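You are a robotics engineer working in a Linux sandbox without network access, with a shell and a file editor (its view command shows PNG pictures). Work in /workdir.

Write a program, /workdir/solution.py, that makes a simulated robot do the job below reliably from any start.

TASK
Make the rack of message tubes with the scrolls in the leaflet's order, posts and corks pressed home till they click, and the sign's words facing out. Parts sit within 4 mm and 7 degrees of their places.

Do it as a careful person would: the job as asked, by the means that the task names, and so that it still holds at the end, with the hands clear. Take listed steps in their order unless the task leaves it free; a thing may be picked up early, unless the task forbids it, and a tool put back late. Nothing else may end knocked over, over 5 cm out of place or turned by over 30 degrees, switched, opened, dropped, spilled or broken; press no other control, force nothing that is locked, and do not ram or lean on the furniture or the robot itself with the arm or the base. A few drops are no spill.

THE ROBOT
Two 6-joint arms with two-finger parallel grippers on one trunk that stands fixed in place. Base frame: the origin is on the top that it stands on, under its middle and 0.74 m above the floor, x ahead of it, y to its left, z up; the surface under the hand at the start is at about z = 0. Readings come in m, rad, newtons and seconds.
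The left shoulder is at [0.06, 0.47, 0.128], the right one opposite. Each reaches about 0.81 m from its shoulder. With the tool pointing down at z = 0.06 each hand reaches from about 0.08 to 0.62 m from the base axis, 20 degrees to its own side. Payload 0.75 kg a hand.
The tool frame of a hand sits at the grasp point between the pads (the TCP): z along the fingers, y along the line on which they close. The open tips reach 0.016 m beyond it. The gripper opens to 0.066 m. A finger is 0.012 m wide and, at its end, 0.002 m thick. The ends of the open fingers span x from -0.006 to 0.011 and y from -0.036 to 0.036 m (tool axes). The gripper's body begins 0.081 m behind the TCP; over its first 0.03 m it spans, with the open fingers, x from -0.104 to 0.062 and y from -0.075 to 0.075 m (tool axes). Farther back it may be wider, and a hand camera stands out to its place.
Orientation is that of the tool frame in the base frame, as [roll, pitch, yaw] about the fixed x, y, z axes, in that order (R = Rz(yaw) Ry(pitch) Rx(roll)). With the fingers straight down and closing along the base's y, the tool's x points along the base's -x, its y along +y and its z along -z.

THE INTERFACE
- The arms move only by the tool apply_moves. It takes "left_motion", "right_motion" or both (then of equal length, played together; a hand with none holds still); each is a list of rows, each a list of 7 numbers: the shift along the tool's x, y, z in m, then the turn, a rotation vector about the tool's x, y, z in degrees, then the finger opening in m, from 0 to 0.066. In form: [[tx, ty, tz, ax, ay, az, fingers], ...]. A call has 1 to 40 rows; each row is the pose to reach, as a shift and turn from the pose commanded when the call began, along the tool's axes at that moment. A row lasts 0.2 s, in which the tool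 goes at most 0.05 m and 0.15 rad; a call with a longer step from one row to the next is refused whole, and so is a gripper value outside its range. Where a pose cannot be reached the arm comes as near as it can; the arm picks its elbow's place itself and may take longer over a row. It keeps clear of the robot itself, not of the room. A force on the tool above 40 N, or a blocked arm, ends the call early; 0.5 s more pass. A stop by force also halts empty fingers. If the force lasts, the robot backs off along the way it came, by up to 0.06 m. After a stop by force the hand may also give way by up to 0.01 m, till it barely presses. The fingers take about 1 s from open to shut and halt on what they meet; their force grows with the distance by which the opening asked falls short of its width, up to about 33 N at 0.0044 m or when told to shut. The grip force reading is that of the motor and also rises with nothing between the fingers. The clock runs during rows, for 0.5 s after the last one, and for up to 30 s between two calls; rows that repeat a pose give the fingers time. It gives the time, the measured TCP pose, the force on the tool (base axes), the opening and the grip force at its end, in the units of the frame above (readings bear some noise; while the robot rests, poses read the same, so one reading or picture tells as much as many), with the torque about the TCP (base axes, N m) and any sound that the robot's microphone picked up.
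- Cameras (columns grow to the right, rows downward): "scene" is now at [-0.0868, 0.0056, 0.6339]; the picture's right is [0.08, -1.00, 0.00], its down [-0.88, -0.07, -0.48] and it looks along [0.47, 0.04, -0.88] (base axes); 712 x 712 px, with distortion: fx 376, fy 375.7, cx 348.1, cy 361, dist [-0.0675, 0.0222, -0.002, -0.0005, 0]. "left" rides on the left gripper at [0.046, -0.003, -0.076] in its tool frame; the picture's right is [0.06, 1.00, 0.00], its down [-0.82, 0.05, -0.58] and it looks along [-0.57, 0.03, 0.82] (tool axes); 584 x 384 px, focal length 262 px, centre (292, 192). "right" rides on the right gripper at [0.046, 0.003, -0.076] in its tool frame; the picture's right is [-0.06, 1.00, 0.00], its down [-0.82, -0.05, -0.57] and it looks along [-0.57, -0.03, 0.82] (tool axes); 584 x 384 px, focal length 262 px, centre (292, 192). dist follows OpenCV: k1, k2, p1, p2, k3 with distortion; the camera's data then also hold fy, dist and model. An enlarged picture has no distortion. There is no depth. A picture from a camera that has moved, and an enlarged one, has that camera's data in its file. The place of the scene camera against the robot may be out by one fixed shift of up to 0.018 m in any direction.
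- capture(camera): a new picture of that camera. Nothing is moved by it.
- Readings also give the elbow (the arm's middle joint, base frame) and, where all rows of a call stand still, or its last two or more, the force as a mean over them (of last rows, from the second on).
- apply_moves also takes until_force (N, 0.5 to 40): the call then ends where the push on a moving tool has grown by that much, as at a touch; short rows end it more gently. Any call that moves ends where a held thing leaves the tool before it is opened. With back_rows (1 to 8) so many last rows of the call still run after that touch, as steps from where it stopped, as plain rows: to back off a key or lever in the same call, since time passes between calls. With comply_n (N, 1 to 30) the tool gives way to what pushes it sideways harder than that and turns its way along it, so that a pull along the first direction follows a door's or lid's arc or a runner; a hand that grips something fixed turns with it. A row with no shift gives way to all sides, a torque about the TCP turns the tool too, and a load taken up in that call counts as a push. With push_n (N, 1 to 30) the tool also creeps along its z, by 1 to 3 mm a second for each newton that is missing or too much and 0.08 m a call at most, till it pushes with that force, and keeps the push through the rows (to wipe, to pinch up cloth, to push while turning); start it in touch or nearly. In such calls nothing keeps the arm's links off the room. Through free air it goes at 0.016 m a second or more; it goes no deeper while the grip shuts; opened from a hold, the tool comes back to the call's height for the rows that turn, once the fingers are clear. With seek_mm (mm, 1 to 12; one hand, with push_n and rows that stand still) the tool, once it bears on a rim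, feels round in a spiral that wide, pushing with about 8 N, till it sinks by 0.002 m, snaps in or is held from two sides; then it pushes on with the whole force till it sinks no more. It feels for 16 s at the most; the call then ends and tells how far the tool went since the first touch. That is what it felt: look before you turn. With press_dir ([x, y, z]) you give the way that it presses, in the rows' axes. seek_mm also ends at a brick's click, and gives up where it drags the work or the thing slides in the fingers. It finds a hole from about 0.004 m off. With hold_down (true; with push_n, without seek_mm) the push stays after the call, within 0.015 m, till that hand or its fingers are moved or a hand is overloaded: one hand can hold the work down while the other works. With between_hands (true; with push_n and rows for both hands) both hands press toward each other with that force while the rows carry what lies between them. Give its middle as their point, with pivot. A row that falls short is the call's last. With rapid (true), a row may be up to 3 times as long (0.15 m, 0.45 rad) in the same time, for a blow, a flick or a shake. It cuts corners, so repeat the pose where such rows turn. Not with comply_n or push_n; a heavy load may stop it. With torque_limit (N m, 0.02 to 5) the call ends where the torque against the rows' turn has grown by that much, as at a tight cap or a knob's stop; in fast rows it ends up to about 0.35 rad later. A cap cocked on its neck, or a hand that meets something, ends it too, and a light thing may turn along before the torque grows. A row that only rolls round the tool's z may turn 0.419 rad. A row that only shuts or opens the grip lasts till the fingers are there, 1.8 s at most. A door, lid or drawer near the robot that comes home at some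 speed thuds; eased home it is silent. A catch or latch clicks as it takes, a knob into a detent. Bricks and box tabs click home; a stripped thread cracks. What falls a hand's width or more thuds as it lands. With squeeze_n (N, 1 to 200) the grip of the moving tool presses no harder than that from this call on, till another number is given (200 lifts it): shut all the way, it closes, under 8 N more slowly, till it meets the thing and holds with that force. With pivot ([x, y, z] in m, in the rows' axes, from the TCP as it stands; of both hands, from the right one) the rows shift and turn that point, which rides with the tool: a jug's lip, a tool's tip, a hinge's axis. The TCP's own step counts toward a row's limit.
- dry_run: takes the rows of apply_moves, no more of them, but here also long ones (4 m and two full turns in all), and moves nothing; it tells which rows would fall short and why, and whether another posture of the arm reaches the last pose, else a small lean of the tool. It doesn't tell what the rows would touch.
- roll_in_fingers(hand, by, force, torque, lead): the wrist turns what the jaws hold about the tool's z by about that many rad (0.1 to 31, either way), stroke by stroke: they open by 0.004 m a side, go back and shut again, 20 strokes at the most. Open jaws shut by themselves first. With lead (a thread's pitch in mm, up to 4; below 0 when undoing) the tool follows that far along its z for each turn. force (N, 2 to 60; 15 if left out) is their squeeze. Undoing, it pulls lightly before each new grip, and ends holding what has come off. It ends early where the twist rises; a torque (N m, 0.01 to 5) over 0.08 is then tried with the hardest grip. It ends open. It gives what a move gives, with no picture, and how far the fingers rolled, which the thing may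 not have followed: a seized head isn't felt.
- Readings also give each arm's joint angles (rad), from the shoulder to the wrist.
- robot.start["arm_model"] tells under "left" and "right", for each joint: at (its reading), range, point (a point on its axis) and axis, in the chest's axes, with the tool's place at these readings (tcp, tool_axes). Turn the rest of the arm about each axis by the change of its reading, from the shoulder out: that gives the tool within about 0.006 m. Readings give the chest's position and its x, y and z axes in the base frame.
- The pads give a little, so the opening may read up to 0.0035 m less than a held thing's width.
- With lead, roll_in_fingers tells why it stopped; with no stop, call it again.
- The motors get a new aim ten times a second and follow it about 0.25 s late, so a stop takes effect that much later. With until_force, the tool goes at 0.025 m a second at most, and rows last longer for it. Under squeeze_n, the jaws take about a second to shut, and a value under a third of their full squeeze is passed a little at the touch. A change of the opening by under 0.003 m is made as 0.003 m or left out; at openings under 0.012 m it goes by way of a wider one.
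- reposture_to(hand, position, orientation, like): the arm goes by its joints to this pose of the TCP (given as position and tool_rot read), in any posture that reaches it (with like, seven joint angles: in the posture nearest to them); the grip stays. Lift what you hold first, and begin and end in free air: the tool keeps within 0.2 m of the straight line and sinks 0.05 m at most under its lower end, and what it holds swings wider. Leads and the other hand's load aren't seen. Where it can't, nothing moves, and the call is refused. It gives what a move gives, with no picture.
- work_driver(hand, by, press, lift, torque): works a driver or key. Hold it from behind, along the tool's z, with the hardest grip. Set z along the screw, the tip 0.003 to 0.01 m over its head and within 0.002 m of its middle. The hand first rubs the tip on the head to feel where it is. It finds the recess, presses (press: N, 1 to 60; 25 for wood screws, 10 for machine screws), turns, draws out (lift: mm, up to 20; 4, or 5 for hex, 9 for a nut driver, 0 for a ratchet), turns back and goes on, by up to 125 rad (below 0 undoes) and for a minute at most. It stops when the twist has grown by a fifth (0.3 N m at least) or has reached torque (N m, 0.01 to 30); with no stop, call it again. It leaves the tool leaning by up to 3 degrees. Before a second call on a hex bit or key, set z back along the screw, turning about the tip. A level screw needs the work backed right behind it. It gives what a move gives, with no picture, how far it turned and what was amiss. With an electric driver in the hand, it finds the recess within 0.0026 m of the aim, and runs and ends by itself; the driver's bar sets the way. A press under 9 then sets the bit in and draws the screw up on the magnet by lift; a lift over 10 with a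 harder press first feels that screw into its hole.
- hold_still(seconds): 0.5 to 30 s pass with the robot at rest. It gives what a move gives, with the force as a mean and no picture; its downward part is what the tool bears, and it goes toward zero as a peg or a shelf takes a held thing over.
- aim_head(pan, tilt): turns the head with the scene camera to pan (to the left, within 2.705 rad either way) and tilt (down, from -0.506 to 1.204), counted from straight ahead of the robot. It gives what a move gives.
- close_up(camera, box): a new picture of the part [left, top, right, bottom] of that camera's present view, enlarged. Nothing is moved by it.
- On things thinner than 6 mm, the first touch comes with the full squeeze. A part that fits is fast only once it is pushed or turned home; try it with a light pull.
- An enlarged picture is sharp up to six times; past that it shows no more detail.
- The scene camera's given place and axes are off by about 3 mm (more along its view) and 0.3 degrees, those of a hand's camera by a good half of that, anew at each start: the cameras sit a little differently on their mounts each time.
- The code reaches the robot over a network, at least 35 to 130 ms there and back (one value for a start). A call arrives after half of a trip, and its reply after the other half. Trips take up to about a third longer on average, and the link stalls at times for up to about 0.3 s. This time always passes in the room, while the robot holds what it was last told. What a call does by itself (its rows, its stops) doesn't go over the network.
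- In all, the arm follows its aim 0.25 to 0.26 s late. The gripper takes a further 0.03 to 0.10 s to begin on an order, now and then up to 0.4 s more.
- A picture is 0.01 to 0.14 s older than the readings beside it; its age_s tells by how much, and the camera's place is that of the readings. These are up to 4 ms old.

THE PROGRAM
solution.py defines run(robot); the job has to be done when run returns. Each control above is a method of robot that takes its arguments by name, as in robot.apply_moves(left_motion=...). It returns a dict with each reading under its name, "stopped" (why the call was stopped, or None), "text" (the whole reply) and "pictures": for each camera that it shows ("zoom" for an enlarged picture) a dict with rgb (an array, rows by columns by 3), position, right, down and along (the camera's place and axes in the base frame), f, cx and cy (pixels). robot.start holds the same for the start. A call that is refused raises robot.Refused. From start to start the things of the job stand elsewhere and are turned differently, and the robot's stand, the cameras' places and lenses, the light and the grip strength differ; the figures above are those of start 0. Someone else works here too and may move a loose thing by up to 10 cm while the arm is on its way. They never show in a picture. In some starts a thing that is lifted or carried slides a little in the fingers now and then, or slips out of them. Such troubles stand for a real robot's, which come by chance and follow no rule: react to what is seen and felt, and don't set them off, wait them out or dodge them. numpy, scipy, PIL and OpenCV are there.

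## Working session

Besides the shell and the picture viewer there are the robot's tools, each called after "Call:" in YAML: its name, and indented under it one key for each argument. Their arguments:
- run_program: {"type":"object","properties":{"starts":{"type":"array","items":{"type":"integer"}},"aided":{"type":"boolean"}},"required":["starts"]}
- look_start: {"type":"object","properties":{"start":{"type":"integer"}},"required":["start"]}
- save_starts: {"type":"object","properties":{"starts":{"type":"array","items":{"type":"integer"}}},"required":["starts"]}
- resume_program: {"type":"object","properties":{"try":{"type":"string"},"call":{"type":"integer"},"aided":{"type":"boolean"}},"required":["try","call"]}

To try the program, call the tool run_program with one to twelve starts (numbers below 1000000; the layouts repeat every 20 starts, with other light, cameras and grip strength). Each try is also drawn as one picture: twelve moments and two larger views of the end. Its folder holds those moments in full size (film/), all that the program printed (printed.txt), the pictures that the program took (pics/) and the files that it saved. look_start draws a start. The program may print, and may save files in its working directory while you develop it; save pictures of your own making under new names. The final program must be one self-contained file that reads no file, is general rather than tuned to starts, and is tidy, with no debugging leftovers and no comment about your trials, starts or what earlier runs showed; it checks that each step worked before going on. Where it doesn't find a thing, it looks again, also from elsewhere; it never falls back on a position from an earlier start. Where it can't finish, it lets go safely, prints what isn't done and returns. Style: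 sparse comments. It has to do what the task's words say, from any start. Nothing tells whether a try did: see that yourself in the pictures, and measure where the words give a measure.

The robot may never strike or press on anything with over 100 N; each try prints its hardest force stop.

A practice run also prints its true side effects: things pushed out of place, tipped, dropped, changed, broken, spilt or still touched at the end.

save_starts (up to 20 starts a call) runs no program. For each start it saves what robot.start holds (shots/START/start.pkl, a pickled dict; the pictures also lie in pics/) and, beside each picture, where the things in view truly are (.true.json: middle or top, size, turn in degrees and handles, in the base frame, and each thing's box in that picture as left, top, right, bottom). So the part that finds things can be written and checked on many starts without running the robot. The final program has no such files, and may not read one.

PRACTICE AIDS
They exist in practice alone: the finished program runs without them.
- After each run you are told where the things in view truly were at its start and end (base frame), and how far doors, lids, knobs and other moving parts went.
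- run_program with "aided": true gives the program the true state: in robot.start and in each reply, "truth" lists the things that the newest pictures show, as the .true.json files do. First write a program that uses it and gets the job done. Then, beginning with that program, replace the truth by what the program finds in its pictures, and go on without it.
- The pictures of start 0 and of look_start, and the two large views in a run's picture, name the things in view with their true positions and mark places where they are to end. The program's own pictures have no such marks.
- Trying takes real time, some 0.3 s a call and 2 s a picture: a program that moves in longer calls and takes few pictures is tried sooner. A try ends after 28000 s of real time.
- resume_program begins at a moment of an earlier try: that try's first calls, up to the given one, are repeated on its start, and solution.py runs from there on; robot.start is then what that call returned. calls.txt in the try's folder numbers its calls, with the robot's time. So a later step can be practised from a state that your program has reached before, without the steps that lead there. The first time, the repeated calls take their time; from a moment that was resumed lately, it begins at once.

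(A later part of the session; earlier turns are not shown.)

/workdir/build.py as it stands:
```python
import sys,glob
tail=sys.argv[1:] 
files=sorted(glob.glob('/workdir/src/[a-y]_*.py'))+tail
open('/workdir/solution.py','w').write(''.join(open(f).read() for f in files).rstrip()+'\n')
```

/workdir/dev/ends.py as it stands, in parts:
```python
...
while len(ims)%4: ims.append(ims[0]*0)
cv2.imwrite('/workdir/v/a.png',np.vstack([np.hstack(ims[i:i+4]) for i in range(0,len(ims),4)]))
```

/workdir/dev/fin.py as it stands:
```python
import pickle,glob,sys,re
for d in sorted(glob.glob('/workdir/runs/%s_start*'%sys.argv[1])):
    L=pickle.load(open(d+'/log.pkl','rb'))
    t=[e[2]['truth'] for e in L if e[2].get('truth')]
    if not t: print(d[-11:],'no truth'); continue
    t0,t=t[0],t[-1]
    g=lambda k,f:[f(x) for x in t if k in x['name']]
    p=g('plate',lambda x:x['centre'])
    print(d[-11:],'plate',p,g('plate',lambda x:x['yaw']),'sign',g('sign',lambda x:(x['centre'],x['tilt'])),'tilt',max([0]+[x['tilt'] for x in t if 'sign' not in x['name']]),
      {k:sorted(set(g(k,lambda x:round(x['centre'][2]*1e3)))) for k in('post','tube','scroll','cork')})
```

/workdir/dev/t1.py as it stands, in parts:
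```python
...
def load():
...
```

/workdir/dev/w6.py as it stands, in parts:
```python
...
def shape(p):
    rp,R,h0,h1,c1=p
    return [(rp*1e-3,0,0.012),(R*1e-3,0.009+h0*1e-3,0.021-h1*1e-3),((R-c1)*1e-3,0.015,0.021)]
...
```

Call:
run_program:
  starts: [400,401,402,403,404,405,406,407]

```text
start 400: the program ran to its end; ended at 904 s after 633 calls; force stops 0; side effects: none; picture: runs/082_start400/film.png
truly, at the start (base frame, m): rack top plate middle [0.27, 0.015, 0.021], turned -90.0 degrees; message tube middle [0.475, 0.343, 0.053], turned 100.0 degrees; pink message scroll middle [0.437, -0.292, 0.046], turned -90.0 degrees; message tube middle [0.507, 0.474, 0.012], turned -176.0 degrees; yellow message scroll middle [0.437, -0.151, 0.046], turned -90.0 degrees; message tube middle [0.396, 0.298, 0.053], turned 178.0 degrees; green message scroll middle [0.437, -0.339, 0.046], turned -90.0 degrees; message tube middle [0.509, 0.118, 0.053], turned 161.0 degrees; blue message scroll middle [0.437, -0.198, 0.046], turned -90.0 degrees; message tube middle [0.481, 0.172, 0.053], turned -111.0 degrees; purple message scroll middle [0.437, -0.245, 0.046], turned -90.0 degrees; rack sign middle [0.27, -0.225, 0.025], turned -90.0 degrees; rack post middle [0.185, 0.107, 0.011], turned -71.0 degrees; rack post middle [0.27, 0.388, 0.019], turned 162.0 degrees; cork stopper middle [0.389, 0.345, 0.021], turned -18.0 degrees; cork stopper middle [0.514, 0.279, 0.021], turned 39.0 degrees
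truly, at the end (base frame, m): rack top plate middle [0.39, 0.016, 0.069], turned -90.0 degrees; message tube middle [0.389, 0.056, 0.063], turned 59.0 degrees; pink message scroll middle [0.389, 0.096, 0.057], turned 60.0 degrees; message tube middle [0.389, 0.096, 0.063], turned 3.0 degrees; yellow message scroll middle [0.389, 0.056, 0.057], turned -60.0 degrees; message tube middle [0.389, 0.016, 0.063], turned 159.0 degrees; green message scroll middle [0.39, 0.016, 0.057], turned -56.0 degrees; message tube middle [0.389, -0.023, 0.063], turned 142.0 degrees; blue message scroll middle [0.389, -0.023, 0.057], turned -49.0 degrees; message tube middle [0.39, -0.063, 0.063], turned -142.0 degrees; purple message scroll middle [0.39, -0.064, 0.057], turned -81.0 degrees; rack sign middle [0.356, 0.016, 0.035], turned -90.0 degrees; rack post middle [0.389, -0.094, 0.051], turned -153.0 degrees; rack post middle [0.389, 0.126, 0.051], turned -56.0 degrees; cork stopper middle [0.389, 0.056, 0.107], turned -79.0 degrees; cork stopper middle [0.389, 0.096, 0.107], turned 7.0 degrees

start 401: the program ran to its end; ended at 850 s after 665 calls; force stops 0; side effects: none; picture: runs/082_start401/film.png
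truly, at the start (base frame, m): rack top plate middle [0.27, 0.015, 0.021], turned -90.0 degrees; message tube middle [0.371, 0.306, 0.053], turned -169.0 degrees; pink message scroll middle [0.437, -0.292, 0.046], turned -90.0 degrees; message tube middle [0.489, 0.397, 0.053], turned 82.0 degrees; yellow message scroll middle [0.437, -0.151, 0.046], turned -90.0 degrees; message tube middle [0.351, 0.247, 0.053], turned 26.0 degrees; green message scroll middle [0.437, -0.339, 0.046], turned -90.0 degrees; message tube middle [0.483, 0.153, 0.053], turned 164.0 degrees; blue message scroll middle [0.437, -0.198, 0.046], turned -90.0 degrees; message tube middle [0.5, 0.091, 0.053], turned 12.0 degrees; purple message scroll middle [0.437, -0.245, 0.046], turned -90.0 degrees; rack sign middle [0.27, -0.225, 0.025], turned -90.0 degrees; rack post middle [0.277, 0.167, 0.019], turned 40.0 degrees; rack post middle [0.268, 0.213, 0.019], turned 153.0 degrees; cork stopper middle [0.501, 0.347, 0.021], turned 47.0 degrees; cork stopper middle [0.351, 0.386, 0.021], turned 54.0 degrees
truly, at the end (base frame, m): rack top plate middle [0.389, 0.014, 0.069], turned -90.0 degrees; message tube middle [0.388, -0.027, 0.063], turned 170.0 degrees; pink message scroll middle [0.389, 0.094, 0.057], turned 61.0 degrees; message tube middle [0.388, 0.055, 0.063], turned 43.0 degrees; yellow message scroll middle [0.387, 0.054, 0.057], turned -60.0 degrees; message tube middle [0.389, 0.013, 0.063], turned 7.0 degrees; green message scroll middle [0.389, 0.014, 0.057], turned -48.0 degrees; message tube middle [0.389, -0.066, 0.063], turned 145.0 degrees; blue message scroll middle [0.39, -0.026, 0.057], turned -44.0 degrees; message tube middle [0.388, 0.094, 0.063], turned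 -8.0 degrees; purple message scroll middle [0.388, -0.067, 0.057], turned -80.0 degrees; rack sign middle [0.354, 0.013, 0.035], turned -90.0 degrees; rack post middle [0.387, 0.124, 0.051], turned 2.0 degrees; rack post middle [0.389, -0.096, 0.051], turned 136.0 degrees; cork stopper middle [0.389, 0.013, 0.107], turned 8.0 degrees; cork stopper middle [0.388, 0.094, 0.107], turned 4.0 degrees

start 402: the program ran to its end; ended at 848 s after 493 calls; force stops 0; side effects: none; picture: runs/082_start402/film.png
truly, at the start (base frame, m): rack top plate middle [0.27, 0.015, 0.021], turned -90.0 degrees; message tube middle [0.393, 0.255, 0.053], turned 24.0 degrees; pink message scroll middle [0.437, -0.292, 0.046], turned -90.0 degrees; message tube middle [0.493, 0.249, 0.053], turned 39.0 degrees; yellow message scroll middle [0.437, -0.151, 0.046], turned -90.0 degrees; message tube middle [0.378, 0.465, 0.012], turned -1.0 degrees; green message scroll middle [0.437, -0.339, 0.046], turned -90.0 degrees; message tube middle [0.497, 0.142, 0.053], turned -62.0 degrees; blue message scroll middle [0.437, -0.198, 0.046], turned -90.0 degrees; message tube middle [0.483, -0.015, 0.053], turned -2.0 degrees; purple message scroll middle [0.437, -0.245, 0.046], turned -90.0 degrees; rack sign middle [0.27, -0.225, 0.025], turned -90.0 degrees; rack post middle [0.217, -0.036, 0.019], turned -6.0 degrees; rack post middle [0.192, 0.015, 0.014], turned -150.0 degrees; cork stopper middle [0.51, 0.402, 0.021], turned 40.0 degrees; cork stopper middle [0.386, 0.334, 0.021], turned 17.0 degrees
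truly, at the end (base frame, m): rack top plate middle [0.388, 0.011, 0.069], turned -90.0 degrees; message tube middle [0.388, 0.011, 0.063], turned -6.0 degrees; pink message scroll middle [0.437, -0.292, 0.046], turned -90.0 degrees; message tube middle [0.389, -0.029, 0.063], turned -1.0 degrees; yellow message scroll middle [0.437, -0.151, 0.046], turned -90.0 degrees; message tube middle [0.388, 0.091, 0.067], turned 175.0 degrees; green message scroll middle [0.437, -0.339, 0.046], turned -90.0 degrees; message tube middle [0.388, 0.052, 0.063], turned -92.0 degrees; blue message scroll middle [0.437, -0.198, 0.046], turned -90.0 degrees; message tube middle [0.389, -0.069, 0.063], turned -3.0 degrees; purple message scroll middle [0.437, -0.245, 0.046], turned -90.0 degrees; rack sign middle [0.27, -0.225, 0.025], turned -90.0 degrees; rack post middle [0.388, 0.121, 0.051], turned -101.0 degrees; rack post middle [0.389, -0.099, 0.051], turned 97.0 degrees; cork stopper middle [0.51, 0.402, 0.021], turned 40.0 degrees; cork stopper middle [0.386, 0.334, 0.021], turned 17.0 degrees
setback: the tube has left its place
setback: the tube can't be gripped as it is needed
setback: the tube is not where it was
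setback: the tube can't be gripped as it is needed
setback: the tube can't be gripped as it is needed
setback: the tube can't be gripped as it is needed
not done: too many setbacks; still to mount: 1 x tube, 5 x scroll, 5 x cork, 1 x sign

start 403: the program ran to its end; ended at 1074 s after 772 calls; force stops 0; side effects: none; picture: runs/082_start403/film.png
truly, at the start (base frame, m): rack top plate middle [0.27, 0.015, 0.021], turned -90.0 degrees; message tube middle [0.491, 0.413, 0.053], turned 81.0 degrees; pink message scroll middle [0.437, -0.292, 0.046], turned -90.0 degrees; message tube middle [0.585, 0.303, 0.012], turned 84.0 degrees; yellow message scroll middle [0.437, -0.151, 0.046], turned -90.0 degrees; message tube middle [0.325, 0.308, 0.053], turned -26.0 degrees; green message scroll middle [0.437, -0.339, 0.046], turned -90.0 degrees; message tube middle [0.49, 0.114, 0.053], turned -2.0 degrees; blue message scroll middle [0.437, -0.198, 0.046], turned -90.0 degrees; message tube middle [0.447, 0.119, 0.053], turned -109.0 degrees; purple message scroll middle [0.437, -0.245, 0.046], turned -90.0 degrees; rack sign middle [0.27, -0.225, 0.025], turned -90.0 degrees; rack post middle [0.214, 0.102, 0.019], turned -5.0 degrees; rack post middle [0.238, 0.318, 0.019], turned -140.0 degrees; cork stopper middle [0.346, 0.376, 0.021], turned -38.0 degrees; cork stopper middle [0.392, 0.29, 0.021], turned 95.0 degrees
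truly, at the end (base frame, m): rack top plate middle [0.389, 0.015, 0.069], turned -90.0 degrees; message tube middle [0.388, 0.016, 0.063], turned 31.0 degrees; pink message scroll middle [0.388, 0.096, 0.057], turned 60.0 degrees; message tube middle [0.388, 0.056, 0.063], turned -34.0 degrees; yellow message scroll middle [0.387, 0.057, 0.057], turned -45.0 degrees; message tube middle [0.388, -0.065, 0.063], turned -57.0 degrees; green message scroll middle [0.388, 0.018, 0.057], turned -54.0 degrees; message tube middle [0.387, 0.096, 0.063], turned -12.0 degrees; blue message scroll middle [0.388, -0.025, 0.057], turned -48.0 degrees; message tube middle [0.388, -0.025, 0.063], turned -129.0 degrees; purple message scroll middle [0.388, -0.065, 0.057], turned -88.0 degrees; rack sign middle [0.355, 0.014, 0.035], turned -90.0 degrees; rack post middle [0.388, 0.125, 0.051], turned -94.0 degrees; rack post middle [0.389, -0.095, 0.051], turned 57.0 degrees; cork stopper middle [0.388, 0.016, 0.107], turned -100.0 degrees; cork stopper middle [0.388, 0.056, 0.107], turned 55.0 degrees
setback: no tube is to be seen
setback: the cork is not where it was

start 404: the program ran to its end; ended at 985 s after 717 calls; force stops 0; side effects: none; picture: runs/082_start404/film.png
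truly, at the start (base frame, m): rack top plate middle [0.27, 0.015, 0.021], turned -90.0 degrees; message tube middle [0.504, 0.314, 0.053], turned 117.0 degrees; pink message scroll middle [0.437, -0.292, 0.046], turned -90.0 degrees; message tube middle [0.507, 0.378, 0.053], turned 131.0 degrees; yellow message scroll middle [0.437, -0.151, 0.046], turned -90.0 degrees; message tube middle [0.371, 0.402, 0.053], turned 47.0 degrees; green message scroll middle [0.437, -0.339, 0.046], turned -90.0 degrees; message tube middle [0.364, 0.181, 0.053], turned 140.0 degrees; blue message scroll middle [0.437, -0.198, 0.046], turned -90.0 degrees; message tube middle [0.452, -0.049, 0.053], turned -169.0 degrees; purple message scroll middle [0.437, -0.245, 0.046], turned -90.0 degrees; rack sign middle [0.27, -0.225, 0.025], turned -90.0 degrees; rack post middle [0.17, 0.212, 0.009], turned 139.0 degrees; rack post middle [0.183, 0.287, 0.009], turned 159.0 degrees; cork stopper middle [0.479, 0.271, 0.021], turned 178.0 degrees; cork stopper middle [0.434, 0.43, 0.013], turned -179.0 degrees
truly, at the end (base frame, m): rack top plate middle [0.389, 0.015, 0.069], turned -90.0 degrees; message tube middle [0.388, 0.095, 0.063], turned 67.0 degrees; pink message scroll middle [0.387, 0.095, 0.057], turned -49.0 degrees; message tube middle [0.388, 0.055, 0.063], turned 91.0 degrees; yellow message scroll middle [0.388, 0.056, 0.057], turned -60.0 degrees; message tube middle [0.389, -0.025, 0.063], turned -3.0 degrees; green message scroll middle [0.389, 0.016, 0.057], turned -52.0 degrees; message tube middle [0.388, 0.015, 0.063], turned 120.0 degrees; blue message scroll middle [0.388, -0.026, 0.057], turned -43.0 degrees; message tube middle [0.389, -0.065,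 0.063], turned -169.0 degrees; purple message scroll middle [0.389, -0.064, 0.057], turned -80.0 degrees; rack sign middle [0.355, 0.015, 0.035], turned -90.0 degrees; rack post middle [0.389, -0.095, 0.051], turned -75.0 degrees; rack post middle [0.388, 0.125, 0.051], turned -125.0 degrees; cork stopper middle [0.388, 0.055, 0.107], turned 131.0 degrees; cork stopper middle [0.389, -0.065, 0.107], turned 151.0 degrees

start 405: the program ran to its end; ended at 967 s after 687 calls; force stops 0; side effects: none; picture: runs/082_start405/film.png
truly, at the start (base frame, m): rack top plate middle [0.27, 0.015, 0.021], turned -90.0 degrees; message tube middle [0.383, 0.396, 0.053], turned 10.0 degrees; pink message scroll middle [0.437, -0.292, 0.046], turned -90.0 degrees; message tube middle [0.33, 0.369, 0.053], turned 66.0 degrees; yellow message scroll middle [0.437, -0.151, 0.046], turned -90.0 degrees; message tube middle [0.576, 0.407, 0.012], turned 90.0 degrees; green message scroll middle [0.437, -0.339, 0.046], turned -90.0 degrees; message tube middle [0.51, 0.091, 0.053], turned -80.0 degrees; blue message scroll middle [0.437, -0.198, 0.046], turned -90.0 degrees; message tube middle [0.503, 0.008, 0.053], turned 88.0 degrees; purple message scroll middle [0.437, -0.245, 0.046], turned -90.0 degrees; rack sign middle [0.27, -0.225, 0.025], turned -90.0 degrees; rack post middle [0.187, 0.238, 0.011], turned 122.0 degrees; rack post middle [0.224, 0.316, 0.019], turned 138.0 degrees; cork stopper middle [0.353, 0.259, 0.021], turned 104.0 degrees; cork stopper middle [0.394, 0.329, 0.021], turned 34.0 degrees
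truly, at the end (base frame, m): rack top plate middle [0.39, 0.016, 0.069], turned -90.0 degrees; message tube middle [0.39, 0.016, 0.063], turned -39.0 degrees; pink message scroll middle [0.391, 0.095, 0.057], turned 60.0 degrees; message tube middle [0.389, -0.024, 0.063], turned 26.0 degrees; yellow message scroll middle [0.39, 0.057, 0.057], turned -59.0 degrees; message tube middle [0.39, 0.096, 0.063], turned 38.0 degrees; green message scroll middle [0.39, 0.017, 0.057], turned -48.0 degrees; message tube middle [0.39, -0.064, 0.063], turned -100.0 degrees; blue message scroll middle [0.389, -0.024, 0.057], turned -45.0 degrees; message tube middle [0.389, 0.055, 0.063], turned 88.0 degrees; purple message scroll middle [0.39, -0.062, 0.057], turned -84.0 degrees; rack sign middle [0.356, 0.016, 0.035], turned -90.0 degrees; rack post middle [0.39, -0.095, 0.051], turned 15.0 degrees; rack post middle [0.39, 0.125, 0.051], turned 35.0 degrees; cork stopper middle [0.39, 0.096, 0.107], turned 94.0 degrees; cork stopper middle [0.389, 0.055, 0.107], turned -26.0 degrees

start 406: the program ran to its end; ended at 1013 s after 716 calls; force stops 0; side effects: none; picture: runs/082_start406/film.png
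truly, at the start (base frame, m): rack top plate middle [0.27, 0.015, 0.021], turned -90.0 degrees; message tube middle [0.336, 0.277, 0.053], turned -102.0 degrees; pink message scroll middle [0.437, -0.292, 0.046], turned -90.0 degrees; message tube middle [0.412, 0.465, 0.012], turned -5.0 degrees; yellow message scroll middle [0.437, -0.151, 0.046], turned -90.0 degrees; message tube middle [0.519, 0.317, 0.053], turned -158.0 degrees; green message scroll middle [0.437, -0.339, 0.046], turned -90.0 degrees; message tube middle [0.493, 0.193, 0.053], turned -62.0 degrees; blue message scroll middle [0.437, -0.198, 0.046], turned -90.0 degrees; message tube middle [0.458, -0.016, 0.053], turned 51.0 degrees; purple message scroll middle [0.437, -0.245, 0.046], turned -90.0 degrees; rack sign middle [0.27, -0.225, 0.025], turned -90.0 degrees; rack post middle [0.184, -0.057, 0.009], turned -178.0 degrees; rack post middle [0.179, 0.008, 0.009], turned 44.0 degrees; cork stopper middle [0.508, 0.264, 0.021], turned -102.0 degrees; cork stopper middle [0.337, 0.432, 0.013], turned -180.0 degrees
truly, at the end (base frame, m): rack top plate middle [0.391, 0.015, 0.069], turned -90.0 degrees; message tube middle [0.39, 0.015, 0.063], turned -130.0 degrees; pink message scroll middle [0.391, 0.095, 0.057], turned -44.0 degrees; message tube middle [0.39, 0.095, 0.063], turned 151.0 degrees; yellow message scroll middle [0.39, 0.054, 0.057], turned -59.0 degrees; message tube middle [0.389, -0.026, 0.063], turned 161.0 degrees; green message scroll middle [0.391, 0.015, 0.057], turned -53.0 degrees; message tube middle [0.389, 0.055, 0.063], turned -92.0 degrees; blue message scroll middle [0.388, -0.028, 0.057], turned -47.0 degrees; message tube middle [0.39, -0.066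, 0.063], turned 50.0 degrees; purple message scroll middle [0.392, -0.066, 0.057], turned -82.0 degrees; rack sign middle [0.356, 0.015, 0.035], turned -90.0 degrees; rack post middle [0.39, 0.125, 0.051], turned -64.0 degrees; rack post middle [0.39, -0.095, 0.051], turned 130.0 degrees; cork stopper middle [0.39, 0.095, 0.107], turned -121.0 degrees; cork stopper middle [0.39, -0.066, 0.107], turned -35.0 degrees

start 407: the program ran to its end; ended at 956 s after 702 calls; force stops 0; side effects: none; picture: runs/082_start407/film.png
truly, at the start (base frame, m): rack top plate middle [0.27, 0.015, 0.021], turned -90.0 degrees; message tube middle [0.339, 0.27, 0.053], turned -133.0 degrees; pink message scroll middle [0.437, -0.292, 0.046], turned -90.0 degrees; message tube middle [0.52, 0.361, 0.053], turned -80.0 degrees; yellow message scroll middle [0.437, -0.151, 0.046], turned -90.0 degrees; message tube middle [0.316, 0.362, 0.053], turned -112.0 degrees; green message scroll middle [0.437, -0.339, 0.046], turned -90.0 degrees; message tube middle [0.437, 0.225, 0.056], turned -90.0 degrees; blue message scroll middle [0.437, -0.198, 0.046], turned -90.0 degrees; message tube middle [0.502, -0.125, 0.053], turned -70.0 degrees; purple message scroll middle [0.437, -0.245, 0.046], turned -90.0 degrees; rack sign middle [0.27, -0.225, 0.025], turned -90.0 degrees; rack post middle [0.25, 0.367, 0.019], turned -153.0 degrees; rack post middle [0.2, 0.294, 0.017], turned 146.0 degrees; cork stopper middle [0.476, 0.279, 0.021], turned 155.0 degrees; cork stopper middle [0.567, 0.274, 0.011], turned 63.0 degrees
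truly, at the end (base frame, m): rack top plate middle [0.389, 0.014, 0.069], turned -90.0 degrees; message tube middle [0.389, 0.014, 0.063], turned -153.0 degrees; pink message scroll middle [0.388, 0.093, 0.057], turned 59.0 degrees; message tube middle [0.389, -0.025, 0.063], turned -120.0 degrees; yellow message scroll middle [0.389, 0.054, 0.057], turned -60.0 degrees; message tube middle [0.388, 0.095, 0.063], turned -153.0 degrees; green message scroll middle [0.39, 0.013, 0.057], turned -54.0 degrees; message tube middle [0.389, 0.055, 0.063], turned -110.0 degrees; blue message scroll middle [0.388, -0.026, 0.057], turned -47.0 degrees; message tube middle [0.387, -0.065, 0.063], turned -60.0 degrees; purple message scroll middle [0.387, -0.066, 0.057], turned -80.0 degrees; rack sign middle [0.354, 0.016, 0.035], turned -90.0 degrees; rack post middle [0.388, -0.095, 0.051], turned 96.0 degrees; rack post middle [0.389, 0.125, 0.051], turned -94.0 degrees; cork stopper middle [0.389, 0.055, 0.107], turned 95.0 degrees; cork stopper middle [0.387, -0.065, 0.107], turned -93.0 degrees
```

```bash
cd /workdir; python3 build.py dev/devtail.py; ls runs/082_start402; cat runs/082_start402/calls.txt | sed -n '285,345p' | cut -c1-150
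```

```text
calls.txt
film
film.png
pics
printed.txt
solution.py
285 416.4 s apply_moves
286 418.2 s apply_moves
287 418.3 s capture
288 418.4 s close_up
289 421.2 s apply_moves
290 423.7 s apply_moves
291 426.3 s apply_moves
292 427.1 s apply_moves
293 427.9 s apply_moves
294 428.6 s apply_moves
295 430.4 s apply_moves
296 432.8 s apply_moves
297 433.6 s apply_moves
298 434.4 s apply_moves
299 435.1 s apply_moves
300 435.9 s apply_moves
301 436.9 s apply_moves
302 438.7 s apply_moves
303 438.7 s capture
304 438.9 s close_up
305 440.8 s apply_moves
306 441.8 s apply_moves
307 443.0 s apply_moves
308 446.4 s apply_moves
309 447.1 s reposture_to
310 447.2 s close_up
311 447.4 s close_up
312 447.5 s close_up
313 447.6 s close_up
314 449.5 s apply_moves
315 450.3 s apply_moves
316 450.3 s capture
317 452.3 s apply_moves
318 453.1 s apply_moves
319 453.1 s capture
320 456.6 s apply_moves
321 457.4 s apply_moves
322 457.4 s capture
323 463.0 s apply_moves
324 463.7 s apply_moves
325 463.8 s capture
326 465.6 s apply_moves
327 466.4 s apply_moves
328 466.5 s capture
329 470.0 s apply_moves
330 472.2 s apply_moves
331 472.9 s apply_moves
332 473.0 s capture
333 475.0 s apply_moves
334 475.8 s apply_moves
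335 475.8 s capture
336 479.0 s apply_moves
337 479.8 s apply_moves
338 479.9 s capture
339 485.3 s apply_moves
340 486.0 s apply_moves
341 486.1 s capture
342 487.9 s apply_moves
343 488.7 s apply_moves
344 488.8 s capture
345 520.5 s apply_moves
```

Call:
run_program:
  starts: [402]
  aided: true

```text
start 402: the program ran to its end; ended at 849 s after 517 calls; force stops 0; side effects: none; picture: runs/083_start402/film.png
truly, at the start (base frame, m): rack top plate middle [0.27, 0.015, 0.021], turned -90.0 degrees; message tube middle [0.393, 0.255, 0.053], turned 24.0 degrees; pink message scroll middle [0.437, -0.292, 0.046], turned -90.0 degrees; message tube middle [0.493, 0.249, 0.053], turned 39.0 degrees; yellow message scroll middle [0.437, -0.151, 0.046], turned -90.0 degrees; message tube middle [0.378, 0.465, 0.012], turned -1.0 degrees; green message scroll middle [0.437, -0.339, 0.046], turned -90.0 degrees; message tube middle [0.497, 0.142, 0.053], turned -62.0 degrees; blue message scroll middle [0.437, -0.198, 0.046], turned -90.0 degrees; message tube middle [0.483, -0.015, 0.053], turned -2.0 degrees; purple message scroll middle [0.437, -0.245, 0.046], turned -90.0 degrees; rack sign middle [0.27, -0.225, 0.025], turned -90.0 degrees; rack post middle [0.217, -0.036, 0.019], turned -6.0 degrees; rack post middle [0.192, 0.015, 0.014], turned -150.0 degrees; cork stopper middle [0.51, 0.402, 0.021], turned 40.0 degrees; cork stopper middle [0.386, 0.334, 0.021], turned 17.0 degrees
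truly, at the end (base frame, m): rack top plate middle [0.386, 0.011, 0.069], turned -89.0 degrees; message tube middle [0.386, 0.01, 0.063], turned -6.0 degrees; pink message scroll middle [0.437, -0.292, 0.046], turned -90.0 degrees; message tube middle [0.388, -0.03, 0.063], turned 0.0 degrees; yellow message scroll middle [0.437, -0.151, 0.046], turned -90.0 degrees; message tube middle [0.386, 0.091, 0.067], turned -179.0 degrees; green message scroll middle [0.437, -0.339, 0.046], turned -90.0 degrees; message tube middle [0.387, 0.051, 0.063], turned -81.0 degrees; blue message scroll middle [0.437, -0.198, 0.046], turned -90.0 degrees; message tube middle [0.388, -0.07, 0.063], turned -3.0 degrees; purple message scroll middle [0.437, -0.245, 0.046], turned -90.0 degrees; rack sign middle [0.27, -0.225, 0.025], turned -90.0 degrees; rack post middle [0.386, 0.121, 0.051], turned -97.0 degrees; rack post middle [0.388, -0.099, 0.051], turned 136.0 degrees; cork stopper middle [0.51, 0.402, 0.021], turned 40.0 degrees; cork stopper middle [0.386, 0.334, 0.021], turned 17.0 degrees
setback: the tube has left its place
setback: the tube can't be gripped as it is needed
setback: the tube can't be gripped as it is needed
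setback: the tube can't be gripped as it is needed
setback: the tube can't be gripped as it is needed
setback: the tube can't be gripped as it is needed
not done: too many setbacks; still to mount: 1 x tube, 5 x scroll, 5 x cork, 1 x sign
```

View /workdir/runs/082_start402/film.png

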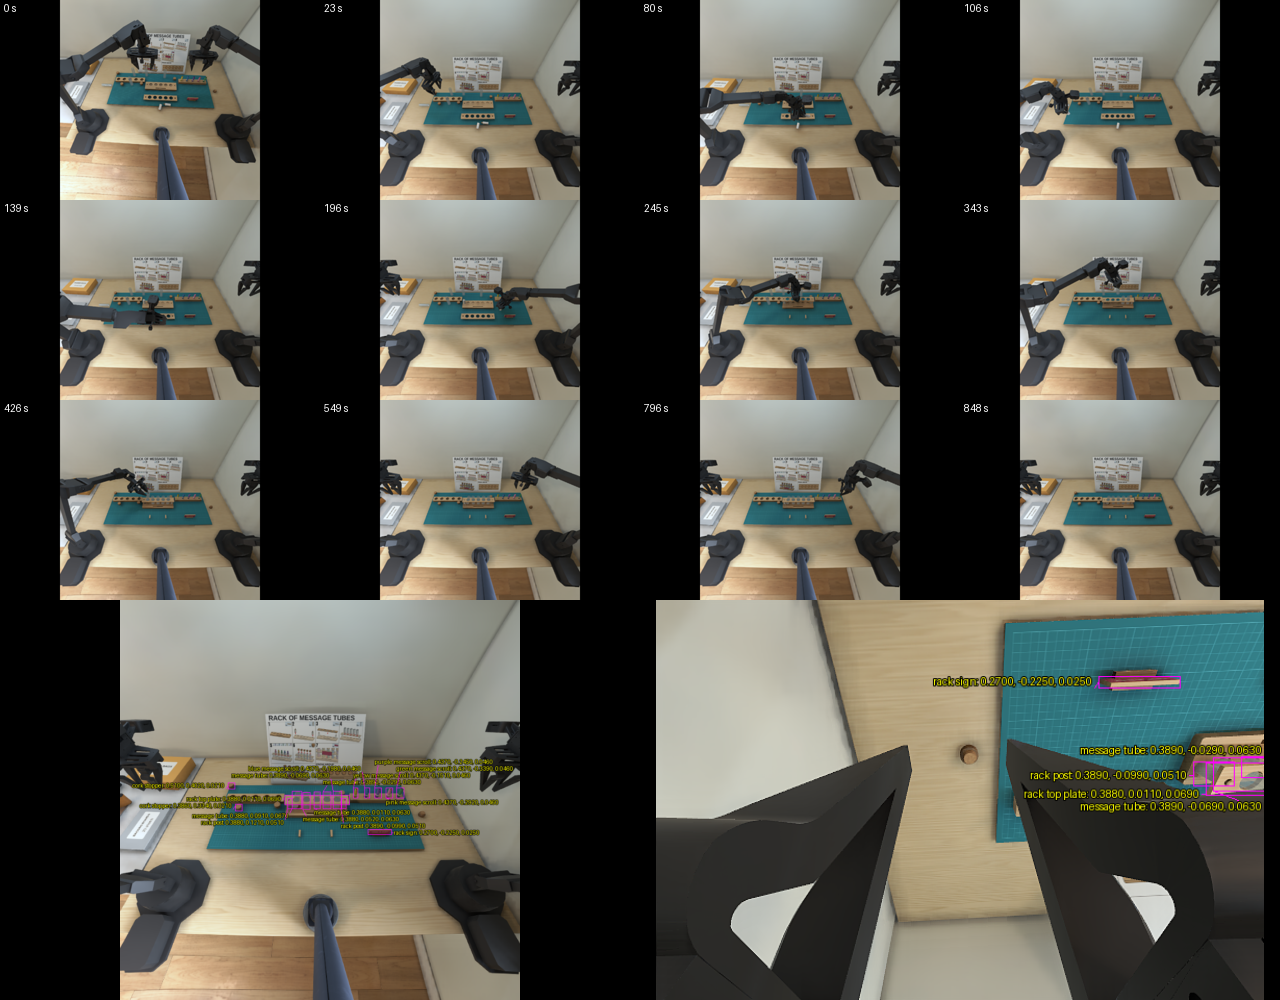

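```bash
cd /workdir; python3 dev/fin.py 083; awk '/STEP 9/{p=1} p' runs/083_start402/notes.txt | grep -v "^\[[0-9]*\]   fit .* unlocated" | cut -c1-190 | head -120
```

```text
83_start402 plate [[0.386, 0.011, 0.069]] [-89.0] sign [([0.27, -0.225, 0.025], 0)] tilt 17 {'post': [51], 'tube': [63, 67], 'scroll': [46], 'cork': [21]}
[275] STEP 9 tube 0.08
[275] PLAN tube cost 3.61 left from [ 15.  451.8  21.7] up 0.3 pitch -55 goal cpu 1.2
[279]   fit tube r7 [ -2.1 -10.3  -3.2 -82.4   6.3 -32.8] 0.332 
[279]   fit tube r7 [ -2.4  -4.2  -2.5 -65.5   5.5 -28.1] 0.265 
[279] ENDS tube up 0.2 0.302 0.242 
[282]   sink 1 [-1.1 -1.2  0.3 -5.7  2.9  0.7] push 2.8 snap
[283]   grip 0 22.1
[288]   fit tube r4 [ -1.3  -3.    0.  -25.8  12.6  -0.1] 0.275 
[288]   fit tube r12 [-2.7 -3.7  0.9 43.2  2.4 -0.5] 0.276 
[288]   fit tube r12 [  0.5  -1.    3.2  54.2 -53.2  -7. ] 0.214 
[288]   fit tube r12 [  3.6   2.5   1.6  13.6 -21.9   5.7] 0.198 
[288]   fit tube r12 [  -2.8   -4.3   -6.4 -100.3   67.1    6.9] 0.172 
[288]   fit tube r12 [ 1.7  2.6  3.  -8.6 -4.7  9.2] 0.194 
[288]   fit tube r12 [-2.7 -3.7  0.9 43.2  2.4 -0.5] 0.276 
[288]   fit tube r12 [-2.4 -3.4  5.7 44.2 -1.3 -0.4] 0.271 
[288] ENDS tube up 1.0 0.242 0.105 
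[288]   fit base r5 [-0.3  0.1  0.4 -0.1 -2.3 -0.9] 0.749 
[288] ENTER tube left tilt 55
[289]   peck [ 0.1 -0.5  0.1 -8.4  0.9 -0.5] push -0.3
[290]   peck [ 1.1 -0.7  0.8 -4.7  3.6  4. ] push -1.5
[291]   peck [-0.6 -0.4  0.7 -6.4  0.4 -0.9] push 1.1
[292]   sink 1 [-0.9  0.   0.1 -2.9  6.7 -1.1] push -0.0 snap
[292] ENTERED 1
[293] ENTER tube left tilt 54
[294]   peck [  0.6  -3.4  12.8 -25.3  -7.   -1.4] push 9.5
[294]   sink 0 [  0.6  -3.4  14.8 -25.3  -7.   -1.4] push 9.5 snap
[294] ENTERED 0
[297]   fit tube r4 [-1.3 -1.2 -0.8 -8.1 12.2 -0.4] 0.236 
[297]   fit tube r12 [ -1.7  -2.6   2.9 -11.5  16.4  -0.5] 0.212 
[297]   fit tube r12 [ -1.1  -1.8  -2.8 129.2 -64.2   5.1] 0.176 
[297]   fit tube r12 [  -2.9  -11.1    5.6 -104.4   40.     6.6] 0.127 
[297]   fit tube r12 [  0.9   0.2  -4.5  25.  -19.2  -3.7] 0.213 
[297]   fit tube r12 [  1.7   1.2  -8.6 159.6 -94.9   5.2] 0.136 
[297]   fit tube r12 [ -1.7  -2.6   2.9 -11.5  16.4  -0.5] 0.212 
[297]   fit tube r12 [  0.   -0.2  -7.5  70.9 -26.4   0.6] 0.283 
[297] ENDS tube up 1.0 0.105 0.0281 
[297]   fit base r5 [-0.1 -0.7  0.5  1.3 -0.8  2.7] 0.702 
[297] ENTER tube left tilt 54
[298]   peck [ -0.2  -2.8  10.3 -24.2  -2.    2.2] push 8.4
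[298]   sink 0 [ -0.1  -3.9  12.3 -24.2  -2.    2.2] push 8.4 snap
[298] ENTERED 0
[301]   fit tube r4 [ -0.9  -1.7  -0.2 -14.7   7.7  -0.2] 0.236 
[301]   fit tube r12 [  0.1   0.1  -8.   92.2 -39.6   0.9] 0.268 
[301]   fit tube r12 [ -4.5 -10.4  -3.2 -15.9   2.6  -2.3] 0.247 
[301]   fit tube r12 [  -1.6   -8.9    6.5 -106.    32.4   10.1] 0.172 
[301]   fit tube r12 [  0.2  -0.1  -2.   60.  -30.7   4. ] 0.229 
[301]   fit tube r12 [  2.    2.4  -9.4 171.3 -99.2   3. ] 0.132 
[301]   fit tube r12 [  0.1   0.1  -8.   92.2 -39.6   0.9] 0.268 
[301]   fit tube r12 [  0.6   0.7  -6.5  75.1 -29.9   0.7] 0.272 
[301] ENDS tube up 1.0 0.0281 0.024 
[301]   fit base r5 [ 0.2 -0.9  0.3  1.5 -0.1  3.7] 0.683 
[301] ENTER tube left tilt 53
[302]   peck [  0.9  -3.1   7.9 -17.3  -3.3   3.4] push 5.4
[302]   sink 0 [ -0.7  -3.4   9.9 -17.3  -3.3   3.4] push 5.4 snap
[303]   peck [-0.1 -0.5  2.4 -7.4  2.2 -3.5] push 0.3
[304]   sink 1 [ 1.6 -0.4  2.5 -6.   2.6 -1.2] push 3.2 snap
[304] ENTERED 0
[307]   fit tube r4 [-1.7 -1.8  0.6 -4.8 16.2 -0. ] 0.212 
[307]   fit tube r12 [-0.6 -1.1  0.6 32.8 -1.6 -0.6] 0.241 
[307]   fit tube r12 [  2.1   1.9   6.8   7.7 -14.7  -3.8] 0.178 
[307]   fit tube r12 [  1.9   3.5  -1.8  50.7 -40.    3.2] 0.143 
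[307]   fit tube r12 [ -0.7  -0.8  -2.2 -22.7  25.7  11.6] 0.193 
[307]   fit tube r12 [  1.2  -1.7   1.8  78.3 -65.3  16.7] 0.164 
[307]   fit tube r12 [-0.6 -1.1  0.6 32.8 -1.6 -0.6] 0.241 
[307]   fit tube r12 [ -2.   -2.7   3.2  66.6 -36.4  -1.1] 0.22 
[307] ENDS tube up 1.0 0.024 0.0445 
[307]   fit base r5 [-0.3 -1.3 -0.2  0.4  1.8  5.8] 0.631 
[307] ENTER tube left tilt 52
[308]   peck [ 0.5  0.4  0.5  1.1 -4.3  2.8] push 2.3
[309]   sink 1 [-0.5  1.6  0.8 -2.9 -3.3  4. ] push 3.7 snap
[309] ENTERED 1
[309]   sink 0 [-0. -0.  6. -0. -0. -0.] push 3.7 snap
[309] LETGO tube [-0.5  1.6  1.8]
[311]   grip 35 35
[314]   fit base r5 [-0.4  0.1  0.3  0.4 -2.3  0.8] 0.733 
[314]   fit tube r8 [ -2.4  -3.3  -0.2  80.  -51.2   0.2] 0.221 
[314] INSPECT tube 0 -0.0304
[314] RECOVER
[319]   fit base r5 [ 0.3 -0.  -0.1 -0.2 -2.4 -0.7] 0.797 
[319]   fit tube r8 [ -1.1  -3.1  -2.5  74.6 -23.5   0.2] 0.244 
[319] INSPECT tube 0 -2.4
[319] SETBACK the tube has left its place
[319] RECOVER
[353]   fit base r5 [-0.1 -0.1  0.1  1.1 -4.5  1.5] 0.839 
[353]   fit tube block r5 [ 0.3  0.1 -0.5  2.  -2.1  1.4] 0.796 
[353]   fit scroll block r5 [ 0.1 -0.  -0.1 -0.2 -1.7  0.4] 0.838 
[353]   fit sign r5 [ 0.1 -0.1 -0.1 -0.3 -0.  -0. ] 0.838 
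[353]   fit cork r5 [ 0.2  0.2 -0.5 -0.2  0.2 -0. ] 0.765 
[353]   fit cork r5 [ 0.4 -0.  -0.3 -0.  -0.5  0. ] 0.802 
[353]   fit cork r5 [-0.   0.1  0.   0.6 -0.7 -0. ] 0.835 
[353]   fit cork r5 [-0.2  0.3 -0.1  0.1 -0.5 -0. ] 0.747 
[353]   fit cork r5 [ 0.  -0.   0.  -0.7 -0.2  0. ] 0.736 
[353]   fit tube r4 [-0.1 -0.2  0.1  7.   0.   5.6] 0.322 
[353]   fit tube r4 [ 0.2  0.1 -0.2  6.2 -0.   3.2] 0.332 
[353] ENDS tube up -0.0 0 0.0245 FLIPPED
[353]   fit tube r4 [-0.2 -0.   0.1 -2.5 -0.1 -5.3] 0.221 
[353]   fit tube r4 [-2.3 -3.7  3.7 12.   0.8 -4.2] 0.205 
[353] ENDS tube up -0.0 0 0.0003 FLIPPED
[353] SURVEY c[ 32 159  19]:1.37 c[  97 -114   20]:1.34 c[ 21 319  20]:1.34 c[144 387  20]:1.23 c[  -4 -443   11]:1.18 t[167 101  20]:0.59
[353] PLAN none tube
[353] PLAN none tube
[353] PLAN none tube
[353] PLAN none tube
[353] SETBACK the tube can't be gripped as it is needed
[353] RECOVER
[382]   fit base r5 [-0.  -0.   0.2  1.  -0.2 -0.1] 0.768 
[382]   fit tube block r5 [-0.3 -0.1  0.3 -0.7 -1.3 -0.4] 0.916 
[382]   fit scroll block r5 [-0.2  0.1  0.2  0.1  0.5 -0.1] 0.874 
[382]   fit sign r5 [ 0.1 -0.  -0.1  1.4  0.4  4.9] 0.88 
[382]   fit cork r5 [ 0.2 -0.2  0.  -0.2 -0.3 -0. ] 0.876 
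[382]   fit cork r5 [-0.  -0.2  0.2  0.3 -0.9  0. ] 0.768 
[382]   fit cork r5 [-0.  -0.1  0.1  0.9 -1.  -0. ] 0.803 
[382]   fit cork r5 [ 0.1 -0.3  0.2  0.2 -1.1 -0. ] 0.861 
[382]   fit cork r5 [ 0.1  0.1 -0.  -0.7 -0.1 -0. ] 0.737 
[382]   fit tube r4 [-0.1 -0.1  0.2  0.4 -0.   0.3] 0.223 
[382]   fit tube r4 [-0.1 -3.2  0.3  0.6 -0.   1.9] 0.226 
[382] ENDS tube up -0.0 0 0.013 
[382]   fit tube r4 [  0.4   1.3  -1.5 -48.9 -37.2 -18.8] 0.273 
[382]   fit tube r4 [ -0.2   1.6  -0.8 -31.2 -26.8  -6.5] 0.264 
[382] ENDS tube up -0.3 0 0.0239 FLIPPED
```

```bash
cd /workdir; python3 - <<'E'
import pickle
L=pickle.load(open('runs/083_start402/log.pkl','rb'))
for i,e in enumerate(L):
    t=e[2].get('truth')
    if t and (i<3 or 270<i<325 or i>510):
        print(i,e[0],[(x['centre'],x['tilt'],x['yaw']) for x in t if x['name']=='message tube' and (x['centre'][1]>0.07 or x['centre'][2]>0.07)])
E
cat dev/last.py; python3 - <<'E'
import cv2,numpy as np
d='/workdir/runs/083_start402/'
ims=[]
for n in ('o0279','o0279s','o0288','o0288s','o0307','o0314s'):
    im=cv2.imread(d+n+'.jpg')
    if im is None: print('no',n); continue
    h,w=im.shape[:2]; k=480/h
    im=cv2.resize(im,None,fx=k,fy=k,interpolation=cv2.INTER_AREA); c=im.shape[1]//2; im=im[:480,max(0,c-240):c+240]
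    im=cv2.resize(im,(480,480)); cv2.putText(im,n,(4,18),0,.6,(0,255,255),2); ims.append(im)
while len(ims)%3: ims.append(ims[0]*0)
cv2.imwrite('/workdir/v/a.png',np.vstack([np.hstack(ims[i:i+3]) for i in range(0,len(ims),3)]))
E
```

```text
0 start [([0.393, 0.255, 0.053], 0, 24.0), ([0.493, 0.249, 0.053], 0, 39.0), ([0.378, 0.465, 0.012], 90, -1.0), ([0.497, 0.142, 0.053], 0, -62.0)]
274 capture [([0.378, 0.465, 0.012], 90, -1.0)]
275 close_up [([0.378, 0.465, 0.012], 90, -1.0)]
278 capture [([0.378, 0.465, 0.012], 90, -1.0)]
279 close_up [([0.378, 0.465, 0.012], 90, -1.0)]
287 capture [([0.38, 0.083, 0.138], 10, -177.0)]
288 close_up [([0.38, 0.083, 0.137], 10, -177.0)]
296 capture [([0.384, 0.087, 0.085], 19, -177.0)]
297 close_up [([0.384, 0.088, 0.085], 19, -177.0)]
300 capture [([0.384, 0.087, 0.084], 20, -177.0)]
301 close_up [([0.384, 0.087, 0.084], 20, -177.0)]
306 capture [([0.386, 0.089, 0.074], 19, -177.0)]
307 close_up [([0.386, 0.089, 0.074], 19, -177.0)]
313 capture [([0.386, 0.091, 0.067], 17, -179.0)]
314 close_up [([0.386, 0.091, 0.067], 17, -179.0)]
319 close_up [([0.386, 0.091, 0.067], 17, -179.0)]
320 close_up [([0.386, 0.091, 0.067], 17, -179.0)]
321 close_up [([0.386, 0.091, 0.067], 17, -179.0)]
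322 close_up [([0.386, 0.091, 0.067], 17, -179.0)]
513 capture [([0.386, 0.091, 0.067], 17, -179.0)]
import cv2,sys,glob,numpy as np
d='/workdir/runs/%s_start%s'%tuple(sys.argv[1].split('/'))
fs=sorted(glob.glob(d+'/pics/*.png'),key=lambda f:int(f.split('/')[-1].split('_')[0]))
print(' '.join(f.split('/')[-1][:-4].replace('_zoom','z').replace('_left','l').replace('_right','r') for f in fs if int(f.split('/')[-1].split('_')[0])>=int(sys.argv[2])))
no o0279s[ WARN:0@0.008] global loadsave.cpp:275 findDecoder imread_('/workdir/runs/083_start402/o0279s.jpg'): can't open/read file: check file path/integrity
```

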